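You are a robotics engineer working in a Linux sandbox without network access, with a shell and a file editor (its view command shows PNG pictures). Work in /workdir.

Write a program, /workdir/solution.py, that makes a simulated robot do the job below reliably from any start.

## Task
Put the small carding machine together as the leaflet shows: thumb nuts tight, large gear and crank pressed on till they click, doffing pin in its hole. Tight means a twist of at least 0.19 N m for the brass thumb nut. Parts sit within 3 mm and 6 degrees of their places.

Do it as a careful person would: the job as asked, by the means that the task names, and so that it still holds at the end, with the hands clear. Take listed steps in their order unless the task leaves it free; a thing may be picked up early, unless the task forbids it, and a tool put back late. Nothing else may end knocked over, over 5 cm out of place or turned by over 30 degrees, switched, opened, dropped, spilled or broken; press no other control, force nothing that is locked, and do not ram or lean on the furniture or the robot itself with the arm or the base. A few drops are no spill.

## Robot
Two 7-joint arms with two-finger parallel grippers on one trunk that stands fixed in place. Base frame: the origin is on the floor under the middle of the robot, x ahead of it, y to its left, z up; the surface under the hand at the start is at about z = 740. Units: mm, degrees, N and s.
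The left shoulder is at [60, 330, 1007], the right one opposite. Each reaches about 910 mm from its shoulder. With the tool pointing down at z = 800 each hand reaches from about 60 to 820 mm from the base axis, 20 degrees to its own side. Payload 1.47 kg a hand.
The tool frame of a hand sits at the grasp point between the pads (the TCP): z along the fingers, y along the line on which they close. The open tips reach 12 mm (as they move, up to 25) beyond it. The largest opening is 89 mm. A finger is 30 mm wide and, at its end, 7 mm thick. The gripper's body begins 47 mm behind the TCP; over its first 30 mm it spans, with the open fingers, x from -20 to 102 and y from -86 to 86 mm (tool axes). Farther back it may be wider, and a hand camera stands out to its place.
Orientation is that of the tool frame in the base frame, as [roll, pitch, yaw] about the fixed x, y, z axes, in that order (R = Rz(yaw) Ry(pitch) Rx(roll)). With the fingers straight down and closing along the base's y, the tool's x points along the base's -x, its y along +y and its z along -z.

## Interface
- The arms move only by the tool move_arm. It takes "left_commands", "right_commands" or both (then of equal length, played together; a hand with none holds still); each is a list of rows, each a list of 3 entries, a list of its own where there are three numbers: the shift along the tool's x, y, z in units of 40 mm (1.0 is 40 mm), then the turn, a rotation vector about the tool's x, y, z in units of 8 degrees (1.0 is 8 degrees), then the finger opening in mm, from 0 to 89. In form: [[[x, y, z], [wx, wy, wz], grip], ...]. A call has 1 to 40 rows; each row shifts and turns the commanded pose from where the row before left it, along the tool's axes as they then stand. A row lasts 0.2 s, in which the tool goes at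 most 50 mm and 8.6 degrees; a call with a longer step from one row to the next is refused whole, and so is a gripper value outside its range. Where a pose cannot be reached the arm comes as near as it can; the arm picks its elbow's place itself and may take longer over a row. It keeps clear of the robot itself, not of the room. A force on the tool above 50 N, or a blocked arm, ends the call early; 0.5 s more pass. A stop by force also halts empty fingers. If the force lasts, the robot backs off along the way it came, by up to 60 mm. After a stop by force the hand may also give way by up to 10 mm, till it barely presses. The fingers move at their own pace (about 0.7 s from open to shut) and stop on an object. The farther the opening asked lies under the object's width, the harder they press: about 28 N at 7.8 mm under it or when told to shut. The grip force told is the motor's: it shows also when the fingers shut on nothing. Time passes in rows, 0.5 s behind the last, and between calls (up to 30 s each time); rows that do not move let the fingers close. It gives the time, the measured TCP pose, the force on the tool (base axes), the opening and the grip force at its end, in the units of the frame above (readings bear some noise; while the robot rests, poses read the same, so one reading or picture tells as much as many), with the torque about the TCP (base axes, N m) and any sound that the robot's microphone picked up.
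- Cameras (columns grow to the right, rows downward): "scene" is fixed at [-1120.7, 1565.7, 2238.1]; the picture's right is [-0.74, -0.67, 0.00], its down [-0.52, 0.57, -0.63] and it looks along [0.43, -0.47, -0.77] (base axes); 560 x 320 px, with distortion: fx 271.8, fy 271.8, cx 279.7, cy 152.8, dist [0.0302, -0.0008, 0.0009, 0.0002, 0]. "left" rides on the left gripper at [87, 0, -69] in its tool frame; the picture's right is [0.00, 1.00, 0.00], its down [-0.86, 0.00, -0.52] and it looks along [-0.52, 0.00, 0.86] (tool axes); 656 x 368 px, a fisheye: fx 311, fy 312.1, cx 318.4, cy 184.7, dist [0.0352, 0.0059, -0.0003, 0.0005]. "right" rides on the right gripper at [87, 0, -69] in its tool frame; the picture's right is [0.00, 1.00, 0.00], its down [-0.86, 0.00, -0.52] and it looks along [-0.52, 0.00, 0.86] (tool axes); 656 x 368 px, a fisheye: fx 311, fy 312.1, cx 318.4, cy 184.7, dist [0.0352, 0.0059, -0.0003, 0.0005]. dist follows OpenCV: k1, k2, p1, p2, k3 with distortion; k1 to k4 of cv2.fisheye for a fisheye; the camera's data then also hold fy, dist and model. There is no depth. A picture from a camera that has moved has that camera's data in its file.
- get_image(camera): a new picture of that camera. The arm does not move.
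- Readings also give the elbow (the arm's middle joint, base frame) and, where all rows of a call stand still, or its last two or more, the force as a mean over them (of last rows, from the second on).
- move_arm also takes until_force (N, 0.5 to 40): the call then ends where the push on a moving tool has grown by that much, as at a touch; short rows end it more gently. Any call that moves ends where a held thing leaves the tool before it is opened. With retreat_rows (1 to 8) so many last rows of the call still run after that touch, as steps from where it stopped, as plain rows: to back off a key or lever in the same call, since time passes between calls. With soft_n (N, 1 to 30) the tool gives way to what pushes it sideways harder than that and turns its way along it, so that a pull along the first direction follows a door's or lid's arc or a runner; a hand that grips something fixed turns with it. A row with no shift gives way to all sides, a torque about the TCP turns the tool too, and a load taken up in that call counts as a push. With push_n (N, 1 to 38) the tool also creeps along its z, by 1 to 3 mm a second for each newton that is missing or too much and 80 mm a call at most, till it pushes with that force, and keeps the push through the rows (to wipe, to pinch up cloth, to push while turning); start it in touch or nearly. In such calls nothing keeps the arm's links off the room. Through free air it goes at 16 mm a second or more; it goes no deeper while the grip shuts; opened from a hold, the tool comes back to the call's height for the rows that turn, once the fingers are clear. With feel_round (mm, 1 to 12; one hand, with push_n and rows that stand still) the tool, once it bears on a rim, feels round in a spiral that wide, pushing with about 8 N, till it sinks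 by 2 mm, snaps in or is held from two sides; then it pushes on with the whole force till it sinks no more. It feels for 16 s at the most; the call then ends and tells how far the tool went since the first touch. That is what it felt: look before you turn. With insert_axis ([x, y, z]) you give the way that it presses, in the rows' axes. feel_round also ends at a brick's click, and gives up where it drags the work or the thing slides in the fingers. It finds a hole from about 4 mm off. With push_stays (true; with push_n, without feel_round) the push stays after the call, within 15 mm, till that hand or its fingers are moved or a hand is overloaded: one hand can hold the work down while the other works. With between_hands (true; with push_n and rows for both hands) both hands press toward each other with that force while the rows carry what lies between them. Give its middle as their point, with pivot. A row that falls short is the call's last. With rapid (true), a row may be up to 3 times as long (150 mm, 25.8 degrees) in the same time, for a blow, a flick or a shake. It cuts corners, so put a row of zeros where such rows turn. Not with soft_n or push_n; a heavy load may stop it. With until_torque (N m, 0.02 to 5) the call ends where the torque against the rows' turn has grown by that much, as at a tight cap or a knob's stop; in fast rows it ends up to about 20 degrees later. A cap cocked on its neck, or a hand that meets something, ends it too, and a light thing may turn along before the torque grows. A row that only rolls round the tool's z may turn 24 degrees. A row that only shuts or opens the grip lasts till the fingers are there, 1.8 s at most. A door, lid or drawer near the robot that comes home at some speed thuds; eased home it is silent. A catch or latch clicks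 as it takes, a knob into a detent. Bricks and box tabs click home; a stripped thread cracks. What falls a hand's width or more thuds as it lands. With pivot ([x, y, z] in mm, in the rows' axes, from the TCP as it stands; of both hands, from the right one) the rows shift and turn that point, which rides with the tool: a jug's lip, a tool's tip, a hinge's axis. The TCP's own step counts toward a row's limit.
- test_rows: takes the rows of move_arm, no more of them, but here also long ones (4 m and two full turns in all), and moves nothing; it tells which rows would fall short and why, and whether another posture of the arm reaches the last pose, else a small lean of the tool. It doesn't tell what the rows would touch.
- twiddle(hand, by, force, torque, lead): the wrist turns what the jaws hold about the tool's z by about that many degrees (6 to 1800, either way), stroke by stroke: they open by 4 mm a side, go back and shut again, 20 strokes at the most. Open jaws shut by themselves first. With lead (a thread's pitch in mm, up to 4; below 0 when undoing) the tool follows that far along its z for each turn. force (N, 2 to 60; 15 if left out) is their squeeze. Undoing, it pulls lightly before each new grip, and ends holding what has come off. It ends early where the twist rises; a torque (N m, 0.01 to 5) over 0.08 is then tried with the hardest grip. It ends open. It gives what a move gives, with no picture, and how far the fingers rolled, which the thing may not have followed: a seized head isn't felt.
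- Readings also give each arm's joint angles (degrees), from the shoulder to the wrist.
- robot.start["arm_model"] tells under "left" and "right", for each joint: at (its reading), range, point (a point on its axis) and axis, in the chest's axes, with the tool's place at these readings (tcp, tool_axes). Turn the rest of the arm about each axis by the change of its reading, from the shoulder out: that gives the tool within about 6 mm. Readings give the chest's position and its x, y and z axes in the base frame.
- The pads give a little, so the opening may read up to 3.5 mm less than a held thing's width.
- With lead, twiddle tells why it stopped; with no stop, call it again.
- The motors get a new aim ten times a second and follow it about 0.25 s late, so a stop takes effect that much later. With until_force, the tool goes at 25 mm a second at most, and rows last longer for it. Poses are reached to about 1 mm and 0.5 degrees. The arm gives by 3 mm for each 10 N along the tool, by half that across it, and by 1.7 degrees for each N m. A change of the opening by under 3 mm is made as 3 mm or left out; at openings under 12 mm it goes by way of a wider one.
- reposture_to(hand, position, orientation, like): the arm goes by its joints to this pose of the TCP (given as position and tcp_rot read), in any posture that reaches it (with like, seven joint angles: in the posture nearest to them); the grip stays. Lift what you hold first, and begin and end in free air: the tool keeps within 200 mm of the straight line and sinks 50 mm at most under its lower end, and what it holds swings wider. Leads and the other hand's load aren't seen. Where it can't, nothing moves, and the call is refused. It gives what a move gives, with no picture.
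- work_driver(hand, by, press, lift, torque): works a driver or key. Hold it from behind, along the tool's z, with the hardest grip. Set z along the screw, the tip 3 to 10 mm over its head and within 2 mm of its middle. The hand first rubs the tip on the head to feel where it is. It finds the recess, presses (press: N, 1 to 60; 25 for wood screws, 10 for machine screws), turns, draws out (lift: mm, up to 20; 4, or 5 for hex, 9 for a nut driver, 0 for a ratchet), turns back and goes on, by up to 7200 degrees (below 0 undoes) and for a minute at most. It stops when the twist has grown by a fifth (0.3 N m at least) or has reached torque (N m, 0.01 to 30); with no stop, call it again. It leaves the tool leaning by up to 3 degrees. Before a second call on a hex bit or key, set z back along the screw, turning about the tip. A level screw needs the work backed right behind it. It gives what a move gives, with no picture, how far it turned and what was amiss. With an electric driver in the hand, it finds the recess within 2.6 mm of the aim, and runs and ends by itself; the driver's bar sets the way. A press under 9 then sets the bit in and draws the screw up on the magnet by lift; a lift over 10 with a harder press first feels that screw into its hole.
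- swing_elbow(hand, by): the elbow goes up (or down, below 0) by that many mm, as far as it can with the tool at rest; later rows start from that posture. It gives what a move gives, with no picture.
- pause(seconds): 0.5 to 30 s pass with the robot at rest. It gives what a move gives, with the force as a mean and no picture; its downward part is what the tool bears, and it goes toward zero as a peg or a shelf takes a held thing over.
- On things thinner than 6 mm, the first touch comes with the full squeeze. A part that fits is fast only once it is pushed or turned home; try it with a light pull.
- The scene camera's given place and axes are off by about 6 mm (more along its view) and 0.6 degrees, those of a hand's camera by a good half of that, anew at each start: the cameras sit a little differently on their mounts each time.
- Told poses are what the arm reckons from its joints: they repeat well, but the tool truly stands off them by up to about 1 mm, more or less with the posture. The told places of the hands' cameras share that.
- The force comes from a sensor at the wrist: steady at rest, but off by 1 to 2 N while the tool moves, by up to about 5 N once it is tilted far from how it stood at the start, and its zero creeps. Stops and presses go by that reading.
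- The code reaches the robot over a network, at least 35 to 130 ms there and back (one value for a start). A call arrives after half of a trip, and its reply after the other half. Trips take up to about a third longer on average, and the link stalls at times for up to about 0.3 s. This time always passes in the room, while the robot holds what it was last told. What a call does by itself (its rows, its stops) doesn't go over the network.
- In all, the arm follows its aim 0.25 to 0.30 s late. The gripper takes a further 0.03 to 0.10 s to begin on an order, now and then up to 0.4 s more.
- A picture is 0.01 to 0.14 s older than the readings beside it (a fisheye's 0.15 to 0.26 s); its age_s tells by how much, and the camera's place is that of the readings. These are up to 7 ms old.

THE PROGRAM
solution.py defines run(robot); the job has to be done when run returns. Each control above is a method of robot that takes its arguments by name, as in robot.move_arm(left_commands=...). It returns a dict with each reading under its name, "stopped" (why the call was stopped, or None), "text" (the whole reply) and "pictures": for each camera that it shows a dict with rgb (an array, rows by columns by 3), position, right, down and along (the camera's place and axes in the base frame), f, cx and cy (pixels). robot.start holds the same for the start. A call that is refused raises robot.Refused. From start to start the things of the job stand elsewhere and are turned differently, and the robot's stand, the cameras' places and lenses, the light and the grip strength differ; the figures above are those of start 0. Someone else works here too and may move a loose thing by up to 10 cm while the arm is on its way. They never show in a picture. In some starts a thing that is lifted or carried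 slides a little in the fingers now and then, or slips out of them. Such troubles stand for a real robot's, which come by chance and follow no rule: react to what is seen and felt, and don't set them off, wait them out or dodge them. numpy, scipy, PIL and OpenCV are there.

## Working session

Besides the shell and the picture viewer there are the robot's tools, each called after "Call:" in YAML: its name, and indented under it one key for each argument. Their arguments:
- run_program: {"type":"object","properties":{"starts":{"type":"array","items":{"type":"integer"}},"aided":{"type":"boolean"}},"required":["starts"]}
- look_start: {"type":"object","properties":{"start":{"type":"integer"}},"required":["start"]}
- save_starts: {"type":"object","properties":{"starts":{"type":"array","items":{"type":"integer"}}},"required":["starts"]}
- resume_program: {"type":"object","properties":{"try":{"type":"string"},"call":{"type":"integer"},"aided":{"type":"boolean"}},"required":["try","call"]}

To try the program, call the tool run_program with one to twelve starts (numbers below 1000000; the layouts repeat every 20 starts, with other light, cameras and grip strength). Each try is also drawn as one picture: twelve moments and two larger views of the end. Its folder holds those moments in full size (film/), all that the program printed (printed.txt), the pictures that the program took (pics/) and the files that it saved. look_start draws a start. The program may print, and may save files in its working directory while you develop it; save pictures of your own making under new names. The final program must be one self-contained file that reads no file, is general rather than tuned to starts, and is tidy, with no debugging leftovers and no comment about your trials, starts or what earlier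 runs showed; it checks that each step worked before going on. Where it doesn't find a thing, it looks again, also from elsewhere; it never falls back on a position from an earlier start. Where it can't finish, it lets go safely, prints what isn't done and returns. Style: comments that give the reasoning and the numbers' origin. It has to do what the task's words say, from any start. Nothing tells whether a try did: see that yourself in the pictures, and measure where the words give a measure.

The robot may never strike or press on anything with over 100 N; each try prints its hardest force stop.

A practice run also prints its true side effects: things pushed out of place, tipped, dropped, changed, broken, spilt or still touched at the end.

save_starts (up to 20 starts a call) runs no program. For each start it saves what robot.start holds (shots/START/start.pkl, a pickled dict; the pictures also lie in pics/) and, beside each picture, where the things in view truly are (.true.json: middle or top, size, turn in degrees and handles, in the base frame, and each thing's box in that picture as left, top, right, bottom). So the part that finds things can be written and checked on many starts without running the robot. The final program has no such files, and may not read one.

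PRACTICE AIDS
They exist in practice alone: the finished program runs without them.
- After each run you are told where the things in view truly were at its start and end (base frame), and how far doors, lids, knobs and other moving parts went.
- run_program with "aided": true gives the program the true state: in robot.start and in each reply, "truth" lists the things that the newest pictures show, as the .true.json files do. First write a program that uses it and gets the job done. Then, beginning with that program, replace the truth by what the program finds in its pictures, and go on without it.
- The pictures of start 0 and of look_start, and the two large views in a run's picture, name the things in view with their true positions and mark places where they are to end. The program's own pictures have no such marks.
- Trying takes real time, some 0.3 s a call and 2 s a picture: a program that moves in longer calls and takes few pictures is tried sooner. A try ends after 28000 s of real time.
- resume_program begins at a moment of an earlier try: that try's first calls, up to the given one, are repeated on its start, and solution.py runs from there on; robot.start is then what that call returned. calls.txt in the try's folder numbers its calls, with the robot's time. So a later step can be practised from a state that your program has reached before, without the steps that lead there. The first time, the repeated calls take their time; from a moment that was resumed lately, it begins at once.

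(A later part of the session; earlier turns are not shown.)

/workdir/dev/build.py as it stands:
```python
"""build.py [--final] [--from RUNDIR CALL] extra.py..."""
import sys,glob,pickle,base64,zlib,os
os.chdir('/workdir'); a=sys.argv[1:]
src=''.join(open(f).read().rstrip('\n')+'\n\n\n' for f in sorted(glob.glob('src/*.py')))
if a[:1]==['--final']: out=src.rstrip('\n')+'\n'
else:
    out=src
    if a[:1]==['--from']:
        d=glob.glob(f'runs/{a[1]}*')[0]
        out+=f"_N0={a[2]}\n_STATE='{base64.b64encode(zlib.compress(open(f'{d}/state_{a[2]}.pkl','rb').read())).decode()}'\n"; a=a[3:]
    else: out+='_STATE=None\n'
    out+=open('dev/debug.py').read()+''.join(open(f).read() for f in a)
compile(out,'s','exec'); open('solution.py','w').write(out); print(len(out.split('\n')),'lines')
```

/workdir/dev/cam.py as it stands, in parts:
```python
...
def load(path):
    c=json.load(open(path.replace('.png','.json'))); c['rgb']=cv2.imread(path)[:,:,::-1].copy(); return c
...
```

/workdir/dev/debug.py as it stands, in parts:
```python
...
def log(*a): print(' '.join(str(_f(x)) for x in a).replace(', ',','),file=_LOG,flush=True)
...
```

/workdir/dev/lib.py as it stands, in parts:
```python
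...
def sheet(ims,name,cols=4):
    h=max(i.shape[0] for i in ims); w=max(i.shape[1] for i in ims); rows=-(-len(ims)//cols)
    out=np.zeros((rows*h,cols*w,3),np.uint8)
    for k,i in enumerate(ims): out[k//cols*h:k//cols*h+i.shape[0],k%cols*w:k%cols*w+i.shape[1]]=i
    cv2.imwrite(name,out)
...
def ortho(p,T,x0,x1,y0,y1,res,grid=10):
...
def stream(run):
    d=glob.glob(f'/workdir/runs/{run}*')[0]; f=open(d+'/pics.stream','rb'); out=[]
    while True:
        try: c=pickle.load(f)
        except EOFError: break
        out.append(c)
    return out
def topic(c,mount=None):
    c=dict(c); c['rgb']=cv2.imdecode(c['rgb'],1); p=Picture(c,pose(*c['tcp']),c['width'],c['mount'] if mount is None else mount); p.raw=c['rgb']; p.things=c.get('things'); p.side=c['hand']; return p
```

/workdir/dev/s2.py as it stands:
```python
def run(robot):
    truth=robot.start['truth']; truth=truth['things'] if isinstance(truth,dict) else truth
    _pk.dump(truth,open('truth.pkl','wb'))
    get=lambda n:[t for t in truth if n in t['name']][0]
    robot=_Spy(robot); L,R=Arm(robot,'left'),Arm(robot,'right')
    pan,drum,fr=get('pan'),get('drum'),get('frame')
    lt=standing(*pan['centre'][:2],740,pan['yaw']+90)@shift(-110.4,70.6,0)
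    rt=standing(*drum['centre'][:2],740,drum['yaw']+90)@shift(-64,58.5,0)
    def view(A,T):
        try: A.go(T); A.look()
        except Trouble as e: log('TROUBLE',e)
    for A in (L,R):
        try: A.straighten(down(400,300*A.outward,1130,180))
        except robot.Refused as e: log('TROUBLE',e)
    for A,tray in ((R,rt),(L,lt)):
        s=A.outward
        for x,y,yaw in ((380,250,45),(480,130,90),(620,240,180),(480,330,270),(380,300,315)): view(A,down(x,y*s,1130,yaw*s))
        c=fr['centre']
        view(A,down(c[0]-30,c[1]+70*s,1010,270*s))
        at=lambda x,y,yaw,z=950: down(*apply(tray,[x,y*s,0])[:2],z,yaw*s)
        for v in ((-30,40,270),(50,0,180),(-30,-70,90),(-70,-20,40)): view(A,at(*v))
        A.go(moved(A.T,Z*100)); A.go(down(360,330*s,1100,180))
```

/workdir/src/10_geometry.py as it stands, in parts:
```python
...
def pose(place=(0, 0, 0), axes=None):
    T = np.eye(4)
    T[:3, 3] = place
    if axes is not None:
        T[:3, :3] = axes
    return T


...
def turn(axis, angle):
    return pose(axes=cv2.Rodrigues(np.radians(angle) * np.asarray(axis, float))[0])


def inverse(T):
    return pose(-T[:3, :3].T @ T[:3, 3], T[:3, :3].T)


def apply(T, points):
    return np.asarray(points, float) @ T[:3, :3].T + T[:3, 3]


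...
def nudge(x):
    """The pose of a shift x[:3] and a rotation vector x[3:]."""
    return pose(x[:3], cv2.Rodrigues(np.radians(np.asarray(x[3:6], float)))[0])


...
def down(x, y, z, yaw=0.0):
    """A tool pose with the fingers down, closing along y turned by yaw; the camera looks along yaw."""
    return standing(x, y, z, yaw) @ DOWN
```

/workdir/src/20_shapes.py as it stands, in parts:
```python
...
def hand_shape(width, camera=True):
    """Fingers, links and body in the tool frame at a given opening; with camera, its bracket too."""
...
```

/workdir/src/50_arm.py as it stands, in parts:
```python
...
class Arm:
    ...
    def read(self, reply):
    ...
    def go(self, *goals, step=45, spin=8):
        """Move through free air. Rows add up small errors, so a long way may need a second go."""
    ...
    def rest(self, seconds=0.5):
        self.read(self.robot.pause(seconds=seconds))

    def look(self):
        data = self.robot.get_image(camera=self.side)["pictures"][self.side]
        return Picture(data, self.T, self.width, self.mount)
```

Call:
run_program:
  starts: [30,31,32,33,34,35,36,37,38,39]
  aided: true

```text
start 30: the program ran to its end; ended at 77 s after 47 calls; force stops 0; side effects: none; picture: runs/018_start30/film.png
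truly, at the start (base frame, mm): carder frame middle [506.0, -7.0, 792.0], turned -170.0 degrees; bronze bearing block middle [452.0, 370.0, 757.0], turned -90.0 degrees; bronze bearing block middle [407.0, 310.0, 757.0], turned -90.0 degrees; bronze bearing block middle [397.0, 370.0, 757.0], turned -90.0 degrees; bronze bearing block middle [352.0, 265.0, 757.0], turned -90.0 degrees; white feed pan middle [591.0, 294.0, 767.0], turned -90.0 degrees; small toothed roller middle [577.0, -257.0, 767.0], turned -95.0 degrees; large toothed drum middle [559.0, -381.0, 800.0], turned -95.0 degrees; dark cap rail middle [534.0, 457.0, 759.0], turned 20.0 degrees; black brush post middle [472.0, 330.0, 795.0], turned -90.0 degrees; dark cap rail middle [280.0, 268.0, 746.0], turned 91.0 degrees; black brush post middle [472.0, 294.0, 795.0], turned -90.0 degrees; small orange gear middle [416.0, -349.0, 755.0], turned 87.0 degrees; small packing brush middle [569.0, 379.0, 760.0], turned -90.0 degrees; red doffing pin middle [474.0, 256.0, 805.0], turned -90.0 degrees; brass thumb nut middle [324.0, 509.0, 751.0], turned 42.0 degrees
truly, at the end (base frame, mm): carder frame middle [506.0, -7.0, 792.0], turned -170.0 degrees; bronze bearing block middle [452.0, 370.0, 757.0], turned -90.0 degrees; bronze bearing block middle [407.0, 310.0, 757.0], turned -90.0 degrees; bronze bearing block middle [397.0, 370.0, 757.0], turned -90.0 degrees; bronze bearing block middle [352.0, 265.0, 757.0], turned -90.0 degrees; white feed pan middle [591.0, 294.0, 767.0], turned -90.0 degrees; small toothed roller middle [577.0, -257.0, 767.0], turned -95.0 degrees; large toothed drum middle [559.0, -381.0, 800.0], turned -95.0 degrees; dark cap rail middle [534.0, 457.0, 759.0],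 turned 20.0 degrees; black brush post middle [472.0, 330.0, 795.0], turned -90.0 degrees; dark cap rail middle [280.0, 268.0, 746.0], turned 91.0 degrees; black brush post middle [472.0, 294.0, 795.0], turned -90.0 degrees; small orange gear middle [416.0, -349.0, 755.0], turned 87.0 degrees; small packing brush middle [569.0, 379.0, 760.0], turned -90.0 degrees; red doffing pin middle [474.0, 256.0, 805.0], turned -90.0 degrees; brass thumb nut middle [324.0, 509.0, 751.0], turned 42.0 degrees

start 31: the program ran to its end; ended at 79 s after 46 calls; force stops 0; side effects: none; picture: runs/018_start31/film.png
truly, at the start (base frame, mm): carder frame middle [483.0, 39.0, 792.0], turned -45.0 degrees; bronze bearing block middle [452.0, 370.0, 757.0], turned -90.0 degrees; bronze bearing block middle [342.0, 321.0, 757.0], turned 76.0 degrees; bronze bearing block middle [395.0, 352.0, 757.0], turned -123.0 degrees; bronze bearing block middle [352.0, 265.0, 757.0], turned -90.0 degrees; white feed pan middle [591.0, 294.0, 767.0], turned -90.0 degrees; small toothed roller middle [545.0, -212.0, 767.0], turned -90.0 degrees; large toothed drum middle [536.0, -337.0, 800.0], turned -90.0 degrees; dark cap rail middle [503.0, 500.0, 758.0], turned -8.0 degrees; black brush post middle [472.0, 330.0, 795.0], turned -90.0 degrees; dark cap rail middle [512.0, 425.0, 759.0], turned 0.0 degrees; black brush post middle [472.0, 294.0, 795.0], turned -90.0 degrees; small orange gear middle [397.0, -382.0, 755.0], turned 82.0 degrees; small packing brush middle [569.0, 379.0, 760.0], turned -90.0 degrees; red doffing pin middle [474.0, 256.0, 805.0], turned -90.0 degrees; brass thumb nut middle [344.0, 467.0, 755.0], turned -90.0 degrees
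truly, at the end (base frame, mm): carder frame middle [483.0, 39.0, 792.0], turned -45.0 degrees; bronze bearing block middle [452.0, 370.0, 757.0], turned -90.0 degrees; bronze bearing block middle [342.0, 321.0, 757.0], turned 76.0 degrees; bronze bearing block middle [395.0, 352.0, 757.0], turned -123.0 degrees; bronze bearing block middle [352.0, 265.0, 757.0], turned -90.0 degrees; white feed pan middle [591.0, 294.0, 767.0], turned -90.0 degrees; small toothed roller middle [545.0, -212.0, 767.0], turned -90.0 degrees; large toothed drum middle [536.0, -337.0, 800.0], turned -90.0 degrees; dark cap rail middle [503.0, 500.0, 758.0], turned -8.0 degrees; black brush post middle [472.0, 330.0, 795.0], turned -90.0 degrees; dark cap rail middle [512.0, 425.0, 759.0], turned 0.0 degrees; black brush post middle [472.0, 294.0, 795.0], turned -90.0 degrees; small orange gear middle [397.0, -382.0, 755.0], turned 82.0 degrees; small packing brush middle [569.0, 379.0, 760.0], turned -90.0 degrees; red doffing pin middle [474.0, 256.0, 805.0], turned -90.0 degrees; brass thumb nut middle [344.0, 467.0, 755.0], turned -90.0 degrees

start 32: the program ran to its end; ended at 79 s after 46 calls; force stops 0; side effects: none; picture: runs/018_start32/film.png
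truly, at the start (base frame, mm): carder frame middle [576.0, -98.0, 792.0], turned 18.0 degrees; bronze bearing block middle [552.0, 220.0, 757.0], turned -90.0 degrees; bronze bearing block middle [510.0, 130.0, 757.0], turned 162.0 degrees; bronze bearing block middle [497.0, 220.0, 757.0], turned -90.0 degrees; bronze bearing block middle [452.0, 115.0, 757.0], turned -90.0 degrees; white feed pan middle [691.0, 144.0, 767.0], turned -90.0 degrees; small toothed roller middle [666.0, -398.0, 767.0], turned -91.0 degrees; large toothed drum middle [658.0, -523.0, 800.0], turned -91.0 degrees; dark cap rail middle [612.0, 319.0, 759.0], turned 0.0 degrees; black brush post middle [572.0, 180.0, 795.0], turned -90.0 degrees; dark cap rail middle [612.0, 275.0, 759.0], turned 0.0 degrees; black brush post middle [572.0, 144.0, 795.0], turned -90.0 degrees; small orange gear middle [523.0, -547.0, 755.0], turned -91.0 degrees; small packing brush middle [669.0, 229.0, 760.0], turned -90.0 degrees; red doffing pin middle [574.0, 106.0, 805.0], turned -90.0 degrees; brass thumb nut middle [433.0, 359.0, 752.0], turned 164.0 degrees
truly, at the end (base frame, mm): carder frame middle [576.0, -98.0, 792.0], turned 18.0 degrees; bronze bearing block middle [552.0, 220.0, 757.0], turned -90.0 degrees; bronze bearing block middle [510.0, 130.0, 757.0], turned 162.0 degrees; bronze bearing block middle [497.0, 220.0, 757.0], turned -90.0 degrees; bronze bearing block middle [452.0, 115.0, 757.0], turned -90.0 degrees; white feed pan middle [691.0, 144.0, 767.0], turned -90.0 degrees; small toothed roller middle [666.0, -398.0, 767.0], turned -91.0 degrees; large toothed drum middle [658.0, -523.0, 800.0], turned -91.0 degrees; dark cap rail middle [612.0, 319.0, 759.0], turned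 0.0 degrees; black brush post middle [572.0, 180.0, 795.0], turned -90.0 degrees; dark cap rail middle [612.0, 275.0, 759.0], turned 0.0 degrees; black brush post middle [572.0, 144.0, 795.0], turned -90.0 degrees; small orange gear middle [523.0, -547.0, 755.0], turned -91.0 degrees; small packing brush middle [669.0, 229.0, 760.0], turned -90.0 degrees; red doffing pin middle [574.0, 106.0, 805.0], turned -90.0 degrees; brass thumb nut middle [433.0, 359.0, 752.0], turned 164.0 degrees

start 33: the program ran to its end; ended at 78 s after 46 calls; force stops 0; side effects: none; picture: runs/018_start33/film.png
truly, at the start (base frame, mm): carder frame middle [543.0, 13.0, 792.0], turned 1.0 degrees; bronze bearing block middle [502.0, 270.0, 757.0], turned -90.0 degrees; bronze bearing block middle [457.0, 210.0, 757.0], turned -90.0 degrees; bronze bearing block middle [447.0, 270.0, 757.0], turned -90.0 degrees; bronze bearing block middle [427.0, 165.0, 757.0], turned 165.0 degrees; white feed pan middle [641.0, 194.0, 767.0], turned -90.0 degrees; small toothed roller middle [610.0, -355.0, 767.0], turned -90.0 degrees; large toothed drum middle [604.0, -480.0, 800.0], turned -90.0 degrees; dark cap rail middle [562.0, 369.0, 759.0], turned 0.0 degrees; black brush post middle [522.0, 230.0, 795.0], turned -90.0 degrees; dark cap rail middle [562.0, 325.0, 759.0], turned 0.0 degrees; black brush post middle [522.0, 194.0, 795.0], turned -90.0 degrees; small orange gear middle [469.0, -506.0, 755.0], turned -90.0 degrees; small packing brush middle [619.0, 279.0, 760.0], turned -90.0 degrees; red doffing pin middle [524.0, 156.0, 805.0], turned -90.0 degrees; brass thumb nut middle [460.0, 406.0, 751.0], turned -76.0 degrees
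truly, at the end (base frame, mm): carder frame middle [543.0, 13.0, 792.0], turned 1.0 degrees; bronze bearing block middle [502.0, 270.0, 757.0], turned -90.0 degrees; bronze bearing block middle [457.0, 210.0, 757.0], turned -90.0 degrees; bronze bearing block middle [447.0, 270.0, 757.0], turned -90.0 degrees; bronze bearing block middle [427.0, 165.0, 757.0], turned 165.0 degrees; white feed pan middle [641.0, 194.0, 767.0], turned -90.0 degrees; small toothed roller middle [610.0, -355.0, 767.0], turned -90.0 degrees; large toothed drum middle [604.0, -480.0, 800.0], turned -90.0 degrees; dark cap rail middle [562.0, 369.0, 759.0], turned 0.0 degrees; black brush post middle [522.0, 230.0, 795.0], turned -90.0 degrees; dark cap rail middle [562.0, 325.0, 759.0], turned 0.0 degrees; black brush post middle [522.0, 194.0, 795.0], turned -90.0 degrees; small orange gear middle [469.0, -506.0, 755.0], turned -90.0 degrees; small packing brush middle [619.0, 279.0, 760.0], turned -90.0 degrees; red doffing pin middle [524.0, 156.0, 805.0], turned -90.0 degrees; brass thumb nut middle [460.0, 406.0, 751.0], turned -76.0 degrees

start 34: the program ran to its end; ended at 77 s after 46 calls; force stops 0; side effects: none; picture: runs/018_start34/film.png
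truly, at the start (base frame, mm): carder frame middle [495.0, -57.0, 792.0], turned -19.0 degrees; bronze bearing block middle [342.0, 422.0, 757.0], turned 12.0 degrees; bronze bearing block middle [424.0, 263.0, 757.0], turned -9.0 degrees; bronze bearing block middle [397.0, 320.0, 757.0], turned -90.0 degrees; bronze bearing block middle [362.0, 261.0, 757.0], turned -139.0 degrees; white feed pan middle [591.0, 244.0, 767.0], turned -90.0 degrees; small toothed roller middle [558.0, -286.0, 767.0], turned -81.0 degrees; large toothed drum middle [570.0, -411.0, 800.0], turned -81.0 degrees; dark cap rail middle [512.0, 419.0, 759.0], turned 0.0 degrees; black brush post middle [472.0, 280.0, 795.0], turned -90.0 degrees; dark cap rail middle [512.0, 375.0, 759.0], turned 0.0 degrees; black brush post middle [472.0, 244.0, 795.0], turned -90.0 degrees; small orange gear middle [425.0, -420.0, 755.0], turned -37.0 degrees; small packing brush middle [569.0, 329.0, 760.0], turned -90.0 degrees; red doffing pin middle [474.0, 206.0, 805.0], turned -90.0 degrees; brass thumb nut middle [301.0, 270.0, 751.0], turned -64.0 degrees
truly, at the end (base frame, mm): carder frame middle [495.0, -57.0, 792.0], turned -19.0 degrees; bronze bearing block middle [342.0, 422.0, 757.0], turned 12.0 degrees; bronze bearing block middle [424.0, 263.0, 757.0], turned -9.0 degrees; bronze bearing block middle [397.0, 320.0, 757.0], turned -90.0 degrees; bronze bearing block middle [362.0, 261.0, 757.0], turned -139.0 degrees; white feed pan middle [591.0, 244.0, 767.0], turned -90.0 degrees; small toothed roller middle [558.0, -286.0, 767.0], turned -81.0 degrees; large toothed drum middle [570.0, -411.0, 800.0], turned -81.0 degrees; dark cap rail middle [512.0, 419.0, 759.0], turned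 0.0 degrees; black brush post middle [472.0, 280.0, 795.0], turned -90.0 degrees; dark cap rail middle [512.0, 375.0, 759.0], turned 0.0 degrees; black brush post middle [472.0, 244.0, 795.0], turned -90.0 degrees; small orange gear middle [425.0, -420.0, 755.0], turned -37.0 degrees; small packing brush middle [569.0, 329.0, 760.0], turned -90.0 degrees; red doffing pin middle [474.0, 206.0, 805.0], turned -90.0 degrees; brass thumb nut middle [301.0, 270.0, 751.0], turned -64.0 degrees

start 35: the program ran to its end; ended at 76 s after 46 calls; force stops 0; side effects: none; picture: runs/018_start35/film.png
truly, at the start (base frame, mm): carder frame middle [478.0, -12.0, 792.0], turned -178.0 degrees; bronze bearing block middle [452.0, 370.0, 757.0], turned -90.0 degrees; bronze bearing block middle [407.0, 310.0, 757.0], turned -90.0 degrees; bronze bearing block middle [397.0, 370.0, 757.0], turned -90.0 degrees; bronze bearing block middle [352.0, 265.0, 757.0], turned -90.0 degrees; white feed pan middle [591.0, 294.0, 767.0], turned -90.0 degrees; small toothed roller middle [549.0, -208.0, 767.0], turned -96.0 degrees; large toothed drum middle [529.0, -331.0, 800.0], turned -96.0 degrees; dark cap rail middle [512.0, 469.0, 759.0], turned 0.0 degrees; black brush post middle [472.0, 330.0, 795.0], turned -90.0 degrees; dark cap rail middle [512.0, 425.0, 759.0], turned 0.0 degrees; black brush post middle [472.0, 294.0, 795.0], turned -90.0 degrees; small orange gear middle [393.0, -343.0, 755.0], turned -96.0 degrees; small packing brush middle [569.0, 379.0, 760.0], turned -90.0 degrees; red doffing pin middle [474.0, 256.0, 805.0], turned -90.0 degrees; brass thumb nut middle [344.0, 467.0, 755.0], turned -90.0 degrees
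truly, at the end (base frame, mm): carder frame middle [478.0, -12.0, 792.0], turned -178.0 degrees; bronze bearing block middle [452.0, 370.0, 757.0], turned -90.0 degrees; bronze bearing block middle [407.0, 310.0, 757.0], turned -90.0 degrees; bronze bearing block middle [397.0, 370.0, 757.0], turned -90.0 degrees; bronze bearing block middle [352.0, 265.0, 757.0], turned -90.0 degrees; white feed pan middle [591.0, 294.0, 767.0], turned -90.0 degrees; small toothed roller middle [549.0, -208.0, 767.0], turned -96.0 degrees; large toothed drum middle [529.0, -331.0, 800.0], turned -96.0 degrees; dark cap rail middle [512.0, 469.0, 759.0], turned 0.0 degrees; black brush post middle [472.0, 330.0, 795.0], turned -90.0 degrees; dark cap rail middle [512.0, 425.0, 759.0], turned 0.0 degrees; black brush post middle [472.0, 294.0, 795.0], turned -90.0 degrees; small orange gear middle [393.0, -343.0, 755.0], turned -96.0 degrees; small packing brush middle [569.0, 379.0, 760.0], turned -90.0 degrees; red doffing pin middle [474.0, 256.0, 805.0], turned -90.0 degrees; brass thumb nut middle [344.0, 467.0, 755.0], turned -90.0 degrees

start 36: the program ran to its end; ended at 77 s after 46 calls; force stops 0; side effects: none; picture: runs/018_start36/film.png
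truly, at the start (base frame, mm): carder frame middle [590.0, -104.0, 792.0], turned -120.0 degrees; bronze bearing block middle [565.0, 235.0, 757.0], turned -89.0 degrees; bronze bearing block middle [528.0, 150.0, 757.0], turned 84.0 degrees; bronze bearing block middle [510.0, 234.0, 757.0], turned -89.0 degrees; bronze bearing block middle [467.0, 128.0, 757.0], turned -89.0 degrees; white feed pan middle [705.0, 161.0, 767.0], turned -89.0 degrees; small toothed roller middle [685.0, -390.0, 767.0], turned -85.0 degrees; large toothed drum middle [688.0, -515.0, 800.0], turned -85.0 degrees; dark cap rail middle [624.0, 334.0, 759.0], turned 1.0 degrees; black brush post middle [586.0, 195.0, 795.0], turned -89.0 degrees; dark cap rail middle [625.0, 290.0, 759.0], turned 1.0 degrees; black brush post middle [586.0, 159.0, 795.0], turned -89.0 degrees; small orange gear middle [543.0, -517.0, 755.0], turned -114.0 degrees; small packing brush middle [682.0, 245.0, 760.0], turned -89.0 degrees; red doffing pin middle [589.0, 121.0, 805.0], turned -89.0 degrees; brass thumb nut middle [462.0, 344.0, 755.0], turned 96.0 degrees
truly, at the end (base frame, mm): carder frame middle [590.0, -104.0, 792.0], turned -120.0 degrees; bronze bearing block middle [565.0, 235.0, 757.0], turned -89.0 degrees; bronze bearing block middle [528.0, 150.0, 757.0], turned 84.0 degrees; bronze bearing block middle [510.0, 234.0, 757.0], turned -89.0 degrees; bronze bearing block middle [467.0, 128.0, 757.0], turned -89.0 degrees; white feed pan middle [705.0, 161.0, 767.0], turned -89.0 degrees; small toothed roller middle [685.0, -390.0, 767.0], turned -85.0 degrees; large toothed drum middle [688.0, -515.0, 800.0], turned -85.0 degrees; dark cap rail middle [624.0, 334.0, 759.0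], turned 1.0 degrees; black brush post middle [586.0, 195.0, 795.0], turned -89.0 degrees; dark cap rail middle [625.0, 290.0, 759.0], turned 1.0 degrees; black brush post middle [586.0, 159.0, 795.0], turned -89.0 degrees; small orange gear middle [543.0, -517.0, 755.0], turned -114.0 degrees; small packing brush middle [682.0, 245.0, 760.0], turned -89.0 degrees; red doffing pin middle [589.0, 121.0, 805.0], turned -89.0 degrees; brass thumb nut middle [462.0, 344.0, 755.0], turned 96.0 degrees

start 37: the program ran to its end; ended at 77 s after 46 calls; force stops 0; side effects: none; picture: runs/018_start37/film.png
truly, at the start (base frame, mm): carder frame middle [514.0, 83.0, 792.0], turned 10.0 degrees; bronze bearing block middle [452.0, 420.0, 757.0], turned -90.0 degrees; bronze bearing block middle [407.0, 332.0, 757.0], turned -165.0 degrees; bronze bearing block middle [397.0, 420.0, 757.0], turned -90.0 degrees; bronze bearing block middle [352.0, 315.0, 757.0], turned -90.0 degrees; white feed pan middle [591.0, 344.0, 767.0], turned -90.0 degrees; small toothed roller middle [596.0, -185.0, 767.0], turned -92.0 degrees; large toothed drum middle [584.0, -310.0, 800.0], turned -92.0 degrees; dark cap rail middle [561.0, 553.0, 757.0], turned 14.0 degrees; black brush post middle [472.0, 380.0, 795.0], turned -90.0 degrees; dark cap rail middle [512.0, 475.0, 759.0], turned 0.0 degrees; black brush post middle [472.0, 344.0, 795.0], turned -90.0 degrees; small orange gear middle [448.0, -330.0, 755.0], turned -92.0 degrees; small packing brush middle [569.0, 429.0, 760.0], turned -90.0 degrees; red doffing pin middle [474.0, 306.0, 805.0], turned -90.0 degrees; brass thumb nut middle [344.0, 517.0, 755.0], turned -90.0 degrees
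truly, at the end (base frame, mm): carder frame middle [514.0, 83.0, 792.0], turned 10.0 degrees; bronze bearing block middle [452.0, 420.0, 757.0], turned -90.0 degrees; bronze bearing block middle [407.0, 332.0, 757.0], turned -165.0 degrees; bronze bearing block middle [397.0, 420.0, 757.0], turned -90.0 degrees; bronze bearing block middle [352.0, 315.0, 757.0], turned -90.0 degrees; white feed pan middle [591.0, 344.0, 767.0], turned -90.0 degrees; small toothed roller middle [596.0, -185.0, 767.0], turned -92.0 degrees; large toothed drum middle [584.0, -310.0, 800.0], turned -92.0 degrees; dark cap rail middle [561.0, 553.0, 757.0], turned 14.0 degrees; black brush post middle [472.0, 380.0, 795.0], turned -90.0 degrees; dark cap rail middle [512.0, 475.0, 759.0], turned 0.0 degrees; black brush post middle [472.0, 344.0, 795.0], turned -90.0 degrees; small orange gear middle [448.0, -330.0, 755.0], turned -92.0 degrees; small packing brush middle [569.0, 429.0, 760.0], turned -90.0 degrees; red doffing pin middle [474.0, 306.0, 805.0], turned -90.0 degrees; brass thumb nut middle [344.0, 517.0, 755.0], turned -90.0 degrees

start 38: the program ran to its end; ended at 78 s after 47 calls; force stops 0; side effects: none; picture: runs/018_start38/film.png
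truly, at the start (base frame, mm): carder frame middle [504.0, -118.0, 792.0], turned 140.0 degrees; bronze bearing block middle [460.0, 234.0, 757.0], turned -8.0 degrees; bronze bearing block middle [415.0, 165.0, 757.0], turned -89.0 degrees; bronze bearing block middle [404.0, 225.0, 757.0], turned -89.0 degrees; bronze bearing block middle [361.0, 119.0, 757.0], turned -89.0 degrees; white feed pan middle [599.0, 153.0, 767.0], turned -89.0 degrees; small toothed roller middle [550.0, -379.0, 767.0], turned -85.0 degrees; large toothed drum middle [552.0, -504.0, 800.0], turned -85.0 degrees; dark cap rail middle [516.0, 327.0, 759.0], turned 1.0 degrees; black brush post middle [479.0, 187.0, 795.0], turned -89.0 degrees; dark cap rail middle [517.0, 283.0, 759.0], turned 1.0 degrees; black brush post middle [480.0, 151.0, 795.0], turned -89.0 degrees; small orange gear middle [420.0, -539.0, 755.0], turned -85.0 degrees; small packing brush middle [575.0, 238.0, 760.0], turned -89.0 degrees; red doffing pin middle [483.0, 113.0, 805.0], turned -89.0 degrees; brass thumb nut middle [348.0, 321.0, 755.0], turned -89.0 degrees
truly, at the end (base frame, mm): carder frame middle [504.0, -118.0, 792.0], turned 140.0 degrees; bronze bearing block middle [460.0, 234.0, 757.0], turned -8.0 degrees; bronze bearing block middle [415.0, 165.0, 757.0], turned -89.0 degrees; bronze bearing block middle [404.0, 225.0, 757.0], turned -89.0 degrees; bronze bearing block middle [361.0, 119.0, 757.0], turned -89.0 degrees; white feed pan middle [599.0, 153.0, 767.0], turned -89.0 degrees; small toothed roller middle [550.0, -379.0, 767.0], turned -85.0 degrees; large toothed drum middle [552.0, -504.0, 800.0], turned -85.0 degrees; dark cap rail middle [516.0, 327.0, 759.0],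 turned 1.0 degrees; black brush post middle [479.0, 187.0, 795.0], turned -89.0 degrees; dark cap rail middle [517.0, 283.0, 759.0], turned 1.0 degrees; black brush post middle [480.0, 151.0, 795.0], turned -89.0 degrees; small orange gear middle [420.0, -539.0, 755.0], turned -85.0 degrees; small packing brush middle [575.0, 238.0, 760.0], turned -89.0 degrees; red doffing pin middle [483.0, 113.0, 805.0], turned -89.0 degrees; brass thumb nut middle [348.0, 321.0, 755.0], turned -89.0 degrees

start 39: the program ran to its end; ended at 79 s after 46 calls; force stops 0; side effects: none; picture: runs/018_start39/film.png
truly, at the start (base frame, mm): carder frame middle [461.0, 130.0, 792.0], turned -161.0 degrees; bronze bearing block middle [391.0, 441.0, 757.0], turned -84.0 degrees; bronze bearing block middle [352.0, 377.0, 757.0], turned -84.0 degrees; bronze bearing block middle [336.0, 436.0, 757.0], turned -84.0 degrees; bronze bearing block middle [302.0, 327.0, 757.0], turned -84.0 degrees; white feed pan middle [537.0, 379.0, 767.0], turned -84.0 degrees; small toothed roller middle [530.0, -186.0, 767.0], turned -101.0 degrees; large toothed drum middle [499.0, -307.0, 800.0], turned -101.0 degrees; dark cap rail middle [441.0, 546.0, 759.0], turned 6.0 degrees; black brush post middle [415.0, 404.0, 795.0], turned -84.0 degrees; dark cap rail middle [445.0, 502.0, 759.0], turned 6.0 degrees; black brush post middle [418.0, 368.0, 795.0], turned -84.0 degrees; small orange gear middle [362.0, -307.0, 755.0], turned -101.0 degrees; small packing brush middle [506.0, 462.0, 760.0], turned -84.0 degrees; red doffing pin middle [424.0, 330.0, 805.0], turned -84.0 degrees; brass thumb nut middle [382.0, 336.0, 755.0], turned 13.0 degrees
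truly, at the end (base frame, mm): carder frame middle [461.0, 130.0, 792.0], turned -161.0 degrees; bronze bearing block middle [391.0, 441.0, 757.0], turned -84.0 degrees; bronze bearing block middle [352.0, 377.0, 757.0], turned -84.0 degrees; bronze bearing block middle [336.0, 436.0, 757.0], turned -84.0 degrees; bronze bearing block middle [302.0, 327.0, 757.0], turned -84.0 degrees; white feed pan middle [537.0, 379.0, 767.0], turned -84.0 degrees; small toothed roller middle [530.0, -186.0, 767.0], turned -101.0 degrees; large toothed drum middle [499.0, -307.0, 800.0], turned -101.0 degrees; dark cap rail middle [441.0, 546.0, 759.0], turned 6.0 degrees; black brush post middle [415.0, 404.0, 795.0], turned -84.0 degrees; dark cap rail middle [445.0, 502.0, 759.0], turned 6.0 degrees; black brush post middle [418.0, 368.0, 795.0], turned -84.0 degrees; small orange gear middle [362.0, -307.0, 755.0], turned -101.0 degrees; small packing brush middle [506.0, 462.0, 760.0], turned -84.0 degrees; red doffing pin middle [424.0, 330.0, 805.0], turned -84.0 degrees; brass thumb nut middle [382.0, 336.0, 755.0], turned 13.0 degrees
```

```bash
cd /workdir; grep -c TROUBLE runs/018*/log.txt | tr '\n' ' '; for n in 37 38; do grep -o " [lr] [a-z_]* \| q \[.*" runs/018_start$n/log.txt | paste - - | cut -c1-110 | awk 'NR<=16'; echo; done; python3 - <<'E'
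import re,glob
for f in sorted(glob.glob('runs/018*/log.txt')):
    q=[(m.group(1),eval(m.group(2)),int(m.group(3))) for m in re.finditer(r' ([lr]) \w+ .* q (\[.*?\]) ely (-?\d+)',open(f).read())]
    print(f[5:16],[(s,max(abs(x[1][2]) for x in q if x[0]==s),max(abs(x[2]) for x in q if x[0]==s)) for s in 'lr'])
E
```

```text
runs/018_start30/log.txt:0 runs/018_start31/log.txt:0 runs/018_start32/log.txt:0 runs/018_start33/log.txt:0 runs/018_start34/log.txt:0 runs/018_start35/log.txt:0 runs/018_start36/log.txt:0 runs/018_start37/log.txt:0 runs/018_start38/log.txt:0 runs/018_start39/log.txt:0  l repos 	 q [5,-25,0,114,0,91,5] ely 336
 r repos 	 q [4,-25,0,114,0,91,5] ely -335
 r move_ 	 q [33,-28,-13,116,-6,92,-114] ely -391
 r move_ 	 q [31,-1,-6,92,0,90,-64] ely -310
 r move_ 	 q [20,24,-17,59,7,98,5] ely -288
 r move_ 	 q [28,-12,-24,102,-5,89,94] ely -355
 r move_ 	 q [20,-29,-10,117,-5,92,146] ely -372
 r move_ 	 q [34,14,6,93,-1,74,130] ely -259
 r move_ 	 q [15,-6,-10,127,-1,59,97] ely -333
 r move_ 	 q [20,10,-12,107,2,63,7] ely -305
 r move_ 	 q [22,-1,-3,121,0,60,-71] ely -314
 r move_ 	 q [22,-11,-7,131,-2,60,-124] ely -337
 r move_ 	 q [22,-14,-6,118,-2,76,-124] ely -343
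 r move_ 	 q [-6,-34,4,126,2,88,-3] ely -312
 l move_ 	 q [34,-28,-14,116,-7,92,-114] ely 392
 l move_ 	 q [31,-1,-6,92,0,90,-64] ely 311

 l repos 	 q [3,-25,1,114,0,91,5] ely 333
 r repos 	 q [6,-25,0,114,0,91,5] ely -338
 r move_ 	 q [35,-29,-14,116,-7,92,-113] ely -395
 r move_ 	 q [32,-1,-7,91,0,90,-65] ely -310
 r move_ 	 q [21,23,-18,60,7,98,5] ely -287
 r move_ 	 q [24,-12,-21,102,-4,89,94] ely -351
 r move_ 	 q [19,-29,-10,117,-5,92,146] ely -371
 r move_ 	 q [31,-8,-12,118,-2,69,110] ely -333
 r move_ 	 q [16,-8,-37,127,-6,60,72] ely -361
 r move_ 	 q [19,5,-33,115,3,61,-16] ely -335
 r move_ 	 q [28,-17,-34,134,-10,60,-89] ely -376
 r move_ 	 q [31,-26,-43,138,-20,63,-140] ely -409
 r move_ 	 q [32,-30,-39,124,-18,80,-140] ely -415
 r move_ 	 q [2,-34,-1,126,-1,88,1] ely -334
 l move_ 	 q [34,-28,-14,116,-7,92,-114] ely 392
 l move_ 	 q [32,-2,-6,92,0,90,-65] ely 312

018_start30 [('l', 35, 418), ('r', 25, 391)]
018_start31 [('l', 38, 427), ('r', 28, 414)]
018_start32 [('l', 24, 392), ('r', 25, 392)]
018_start33 [('l', 24, 392), ('r', 23, 392)]
018_start34 [('l', 30, 407), ('r', 34, 400)]
018_start35 [('l', 36, 423), ('r', 27, 411)]
018_start36 [('l', 24, 391), ('r', 24, 394)]
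018_start37 [('l', 41, 423), ('r', 24, 391)]
018_start38 [('l', 20, 392), ('r', 43, 415)]
018_start39 [('l', 56, 545), ('r', 26, 417)]
```

```bash
cd /workdir && cp dev/s2.py tmp/s3.py && cat >> tmp/s3.py <<'E'
    L.go(down(450,100,1060,-90)@turn(Y,-59))
    for yaw,w in ((180,89),(90,89),(90,40),(90,20),(90,8),(270,20),(180,20)):
        R.grip=w; R.go(down(450,-80,1050,yaw)); R.rest(1); L.look(); _pk.dump((R.T,R.width),open(f'hand{_NP[0]-1}.pkl','wb'))
E
python3 dev/build.py tmp/s3.py
```

```text
669 lines
```

Call:
run_program:
  starts: [45,48]
  aided: true

```text
start 45: the program ran to its end; ended at 112 s after 69 calls; force stops 0; side effects: none; picture: runs/019_start45/film.png
truly, at the start (base frame, mm): carder frame middle [527.0, 85.0, 792.0], turned -89.0 degrees; bronze bearing block middle [407.0, 312.0, 757.0], turned 23.0 degrees; bronze bearing block middle [407.0, 360.0, 757.0], turned -90.0 degrees; bronze bearing block middle [397.0, 420.0, 757.0], turned -90.0 degrees; bronze bearing block middle [355.0, 357.0, 757.0], turned 9.0 degrees; white feed pan middle [591.0, 344.0, 767.0], turned -90.0 degrees; small toothed roller middle [558.0, -180.0, 767.0], turned -79.0 degrees; large toothed drum middle [574.0, -304.0, 800.0], turned -79.0 degrees; dark cap rail middle [524.0, 528.0, 759.0], turned -6.0 degrees; black brush post middle [472.0, 380.0, 795.0], turned -90.0 degrees; dark cap rail middle [512.0, 475.0, 759.0], turned 0.0 degrees; black brush post middle [472.0, 344.0, 795.0], turned -90.0 degrees; small orange gear middle [447.0, -354.0, 755.0], turned -79.0 degrees; small packing brush middle [569.0, 429.0, 760.0], turned -90.0 degrees; red doffing pin middle [474.0, 306.0, 805.0], turned -90.0 degrees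; brass thumb nut middle [437.0, 418.0, 755.0], turned 87.0 degrees
truly, at the end (base frame, mm): carder frame middle [527.0, 85.0, 792.0], turned -89.0 degrees; bronze bearing block middle [407.0, 312.0, 757.0], turned 23.0 degrees; bronze bearing block middle [407.0, 360.0, 757.0], turned -90.0 degrees; bronze bearing block middle [397.0, 420.0, 757.0], turned -90.0 degrees; bronze bearing block middle [355.0, 357.0, 757.0], turned 9.0 degrees; white feed pan middle [591.0, 344.0, 767.0], turned -90.0 degrees; small toothed roller middle [558.0, -180.0, 767.0], turned -79.0 degrees; large toothed drum middle [574.0, -304.0, 800.0], turned -79.0 degrees; dark cap rail middle [524.0, 528.0, 759.0], turned -6.0 degrees; black brush post middle [472.0, 380.0, 795.0], turned -90.0 degrees; dark cap rail middle [512.0, 475.0, 759.0], turned 0.0 degrees; black brush post middle [472.0, 344.0, 795.0], turned -90.0 degrees; small orange gear middle [447.0, -354.0, 755.0], turned -79.0 degrees; small packing brush middle [569.0, 429.0, 760.0], turned -90.0 degrees; red doffing pin middle [474.0, 306.0, 805.0], turned -90.0 degrees; brass thumb nut middle [437.0, 418.0, 755.0], turned 87.0 degrees

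start 48: the program ran to its end; ended at 108 s after 69 calls; force stops 0; side effects: none; picture: runs/019_start48/film.png
truly, at the start (base frame, mm): carder frame middle [463.0, 39.0, 792.0], turned -88.0 degrees; bronze bearing block middle [414.0, 390.0, 757.0], turned -89.0 degrees; bronze bearing block middle [369.0, 330.0, 757.0], turned -89.0 degrees; bronze bearing block middle [359.0, 390.0, 757.0], turned -89.0 degrees; bronze bearing block middle [315.0, 284.0, 757.0], turned -89.0 degrees; white feed pan middle [553.0, 316.0, 767.0], turned -89.0 degrees; small toothed roller middle [520.0, -231.0, 767.0], turned -89.0 degrees; large toothed drum middle [515.0, -356.0, 800.0], turned -89.0 degrees; dark cap rail middle [510.0, 483.0, 759.0], turned 3.0 degrees; black brush post middle [434.0, 350.0, 795.0], turned -89.0 degrees; dark cap rail middle [473.0, 446.0, 759.0], turned 1.0 degrees; black brush post middle [434.0, 314.0, 795.0], turned -89.0 degrees; small orange gear middle [378.0, -403.0, 755.0], turned -101.0 degrees; small packing brush middle [530.0, 400.0, 760.0], turned -89.0 degrees; red doffing pin middle [437.0, 276.0, 805.0], turned -89.0 degrees; brass thumb nut middle [348.0, 501.0, 755.0], turned 23.0 degrees
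truly, at the end (base frame, mm): carder frame middle [463.0, 39.0, 792.0], turned -88.0 degrees; bronze bearing block middle [414.0, 390.0, 757.0], turned -89.0 degrees; bronze bearing block middle [369.0, 330.0, 757.0], turned -89.0 degrees; bronze bearing block middle [359.0, 390.0, 757.0], turned -89.0 degrees; bronze bearing block middle [315.0, 284.0, 757.0], turned -89.0 degrees; white feed pan middle [553.0, 316.0, 767.0], turned -89.0 degrees; small toothed roller middle [520.0, -231.0, 767.0], turned -89.0 degrees; large toothed drum middle [515.0, -356.0, 800.0], turned -89.0 degrees; dark cap rail middle [510.0, 483.0, 759.0], turned 3.0 degrees; black brush post middle [434.0, 350.0, 795.0], turned -89.0 degrees; dark cap rail middle [473.0, 446.0, 759.0], turned 1.0 degrees; black brush post middle [434.0, 314.0, 795.0], turned -89.0 degrees; small orange gear middle [378.0, -403.0, 755.0], turned -101.0 degrees; small packing brush middle [530.0, 400.0, 760.0], turned -89.0 degrees; red doffing pin middle [437.0, 276.0, 805.0], turned -89.0 degrees; brass thumb nut middle [348.0, 501.0, 755.0], turned 23.0 degrees
```

```bash
cd /workdir && grep TROUBLE runs/019*/log.txt; python3 - <<'E'
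exec(open('dev/lib.py').read())
S=stream('019_start45'); ims=[]
for k in (20,21,23,24,25,26):
    p=topic(S[k],nudge([0,1,-3,0,0,0])); T,w=pickle.load(open(f'runs/019_start45/hand{k}.pkl','rb'))
    p.rgb=255*(p.rgb/255)**0.55
    # plane through the tool axis, facing the camera
    P=pose(T[:3,3],np.array([(1,0,0),(0,0,1),(0,-1,0)]).T)@turn(Y,180)
    im=ortho(p,P,-120,120,-30,170,0.4)
    sh=hand_shape(round(w))
    for b in sh.boxes:
        c=apply(inverse(P)@T,list(itertools.product(*b))); lo,hi=c.min(0),c.max(0)
        cv2.rectangle(im,(int((lo[0]+120)/.4),int((170-hi[1])/.4)),(int((hi[0]+120)/.4),int((170-lo[1])/.4)),(0,255,0),1)
    ims.append(im)
sheet(ims,'tmp/a.png',3)
E
```

```text
(no output)
```

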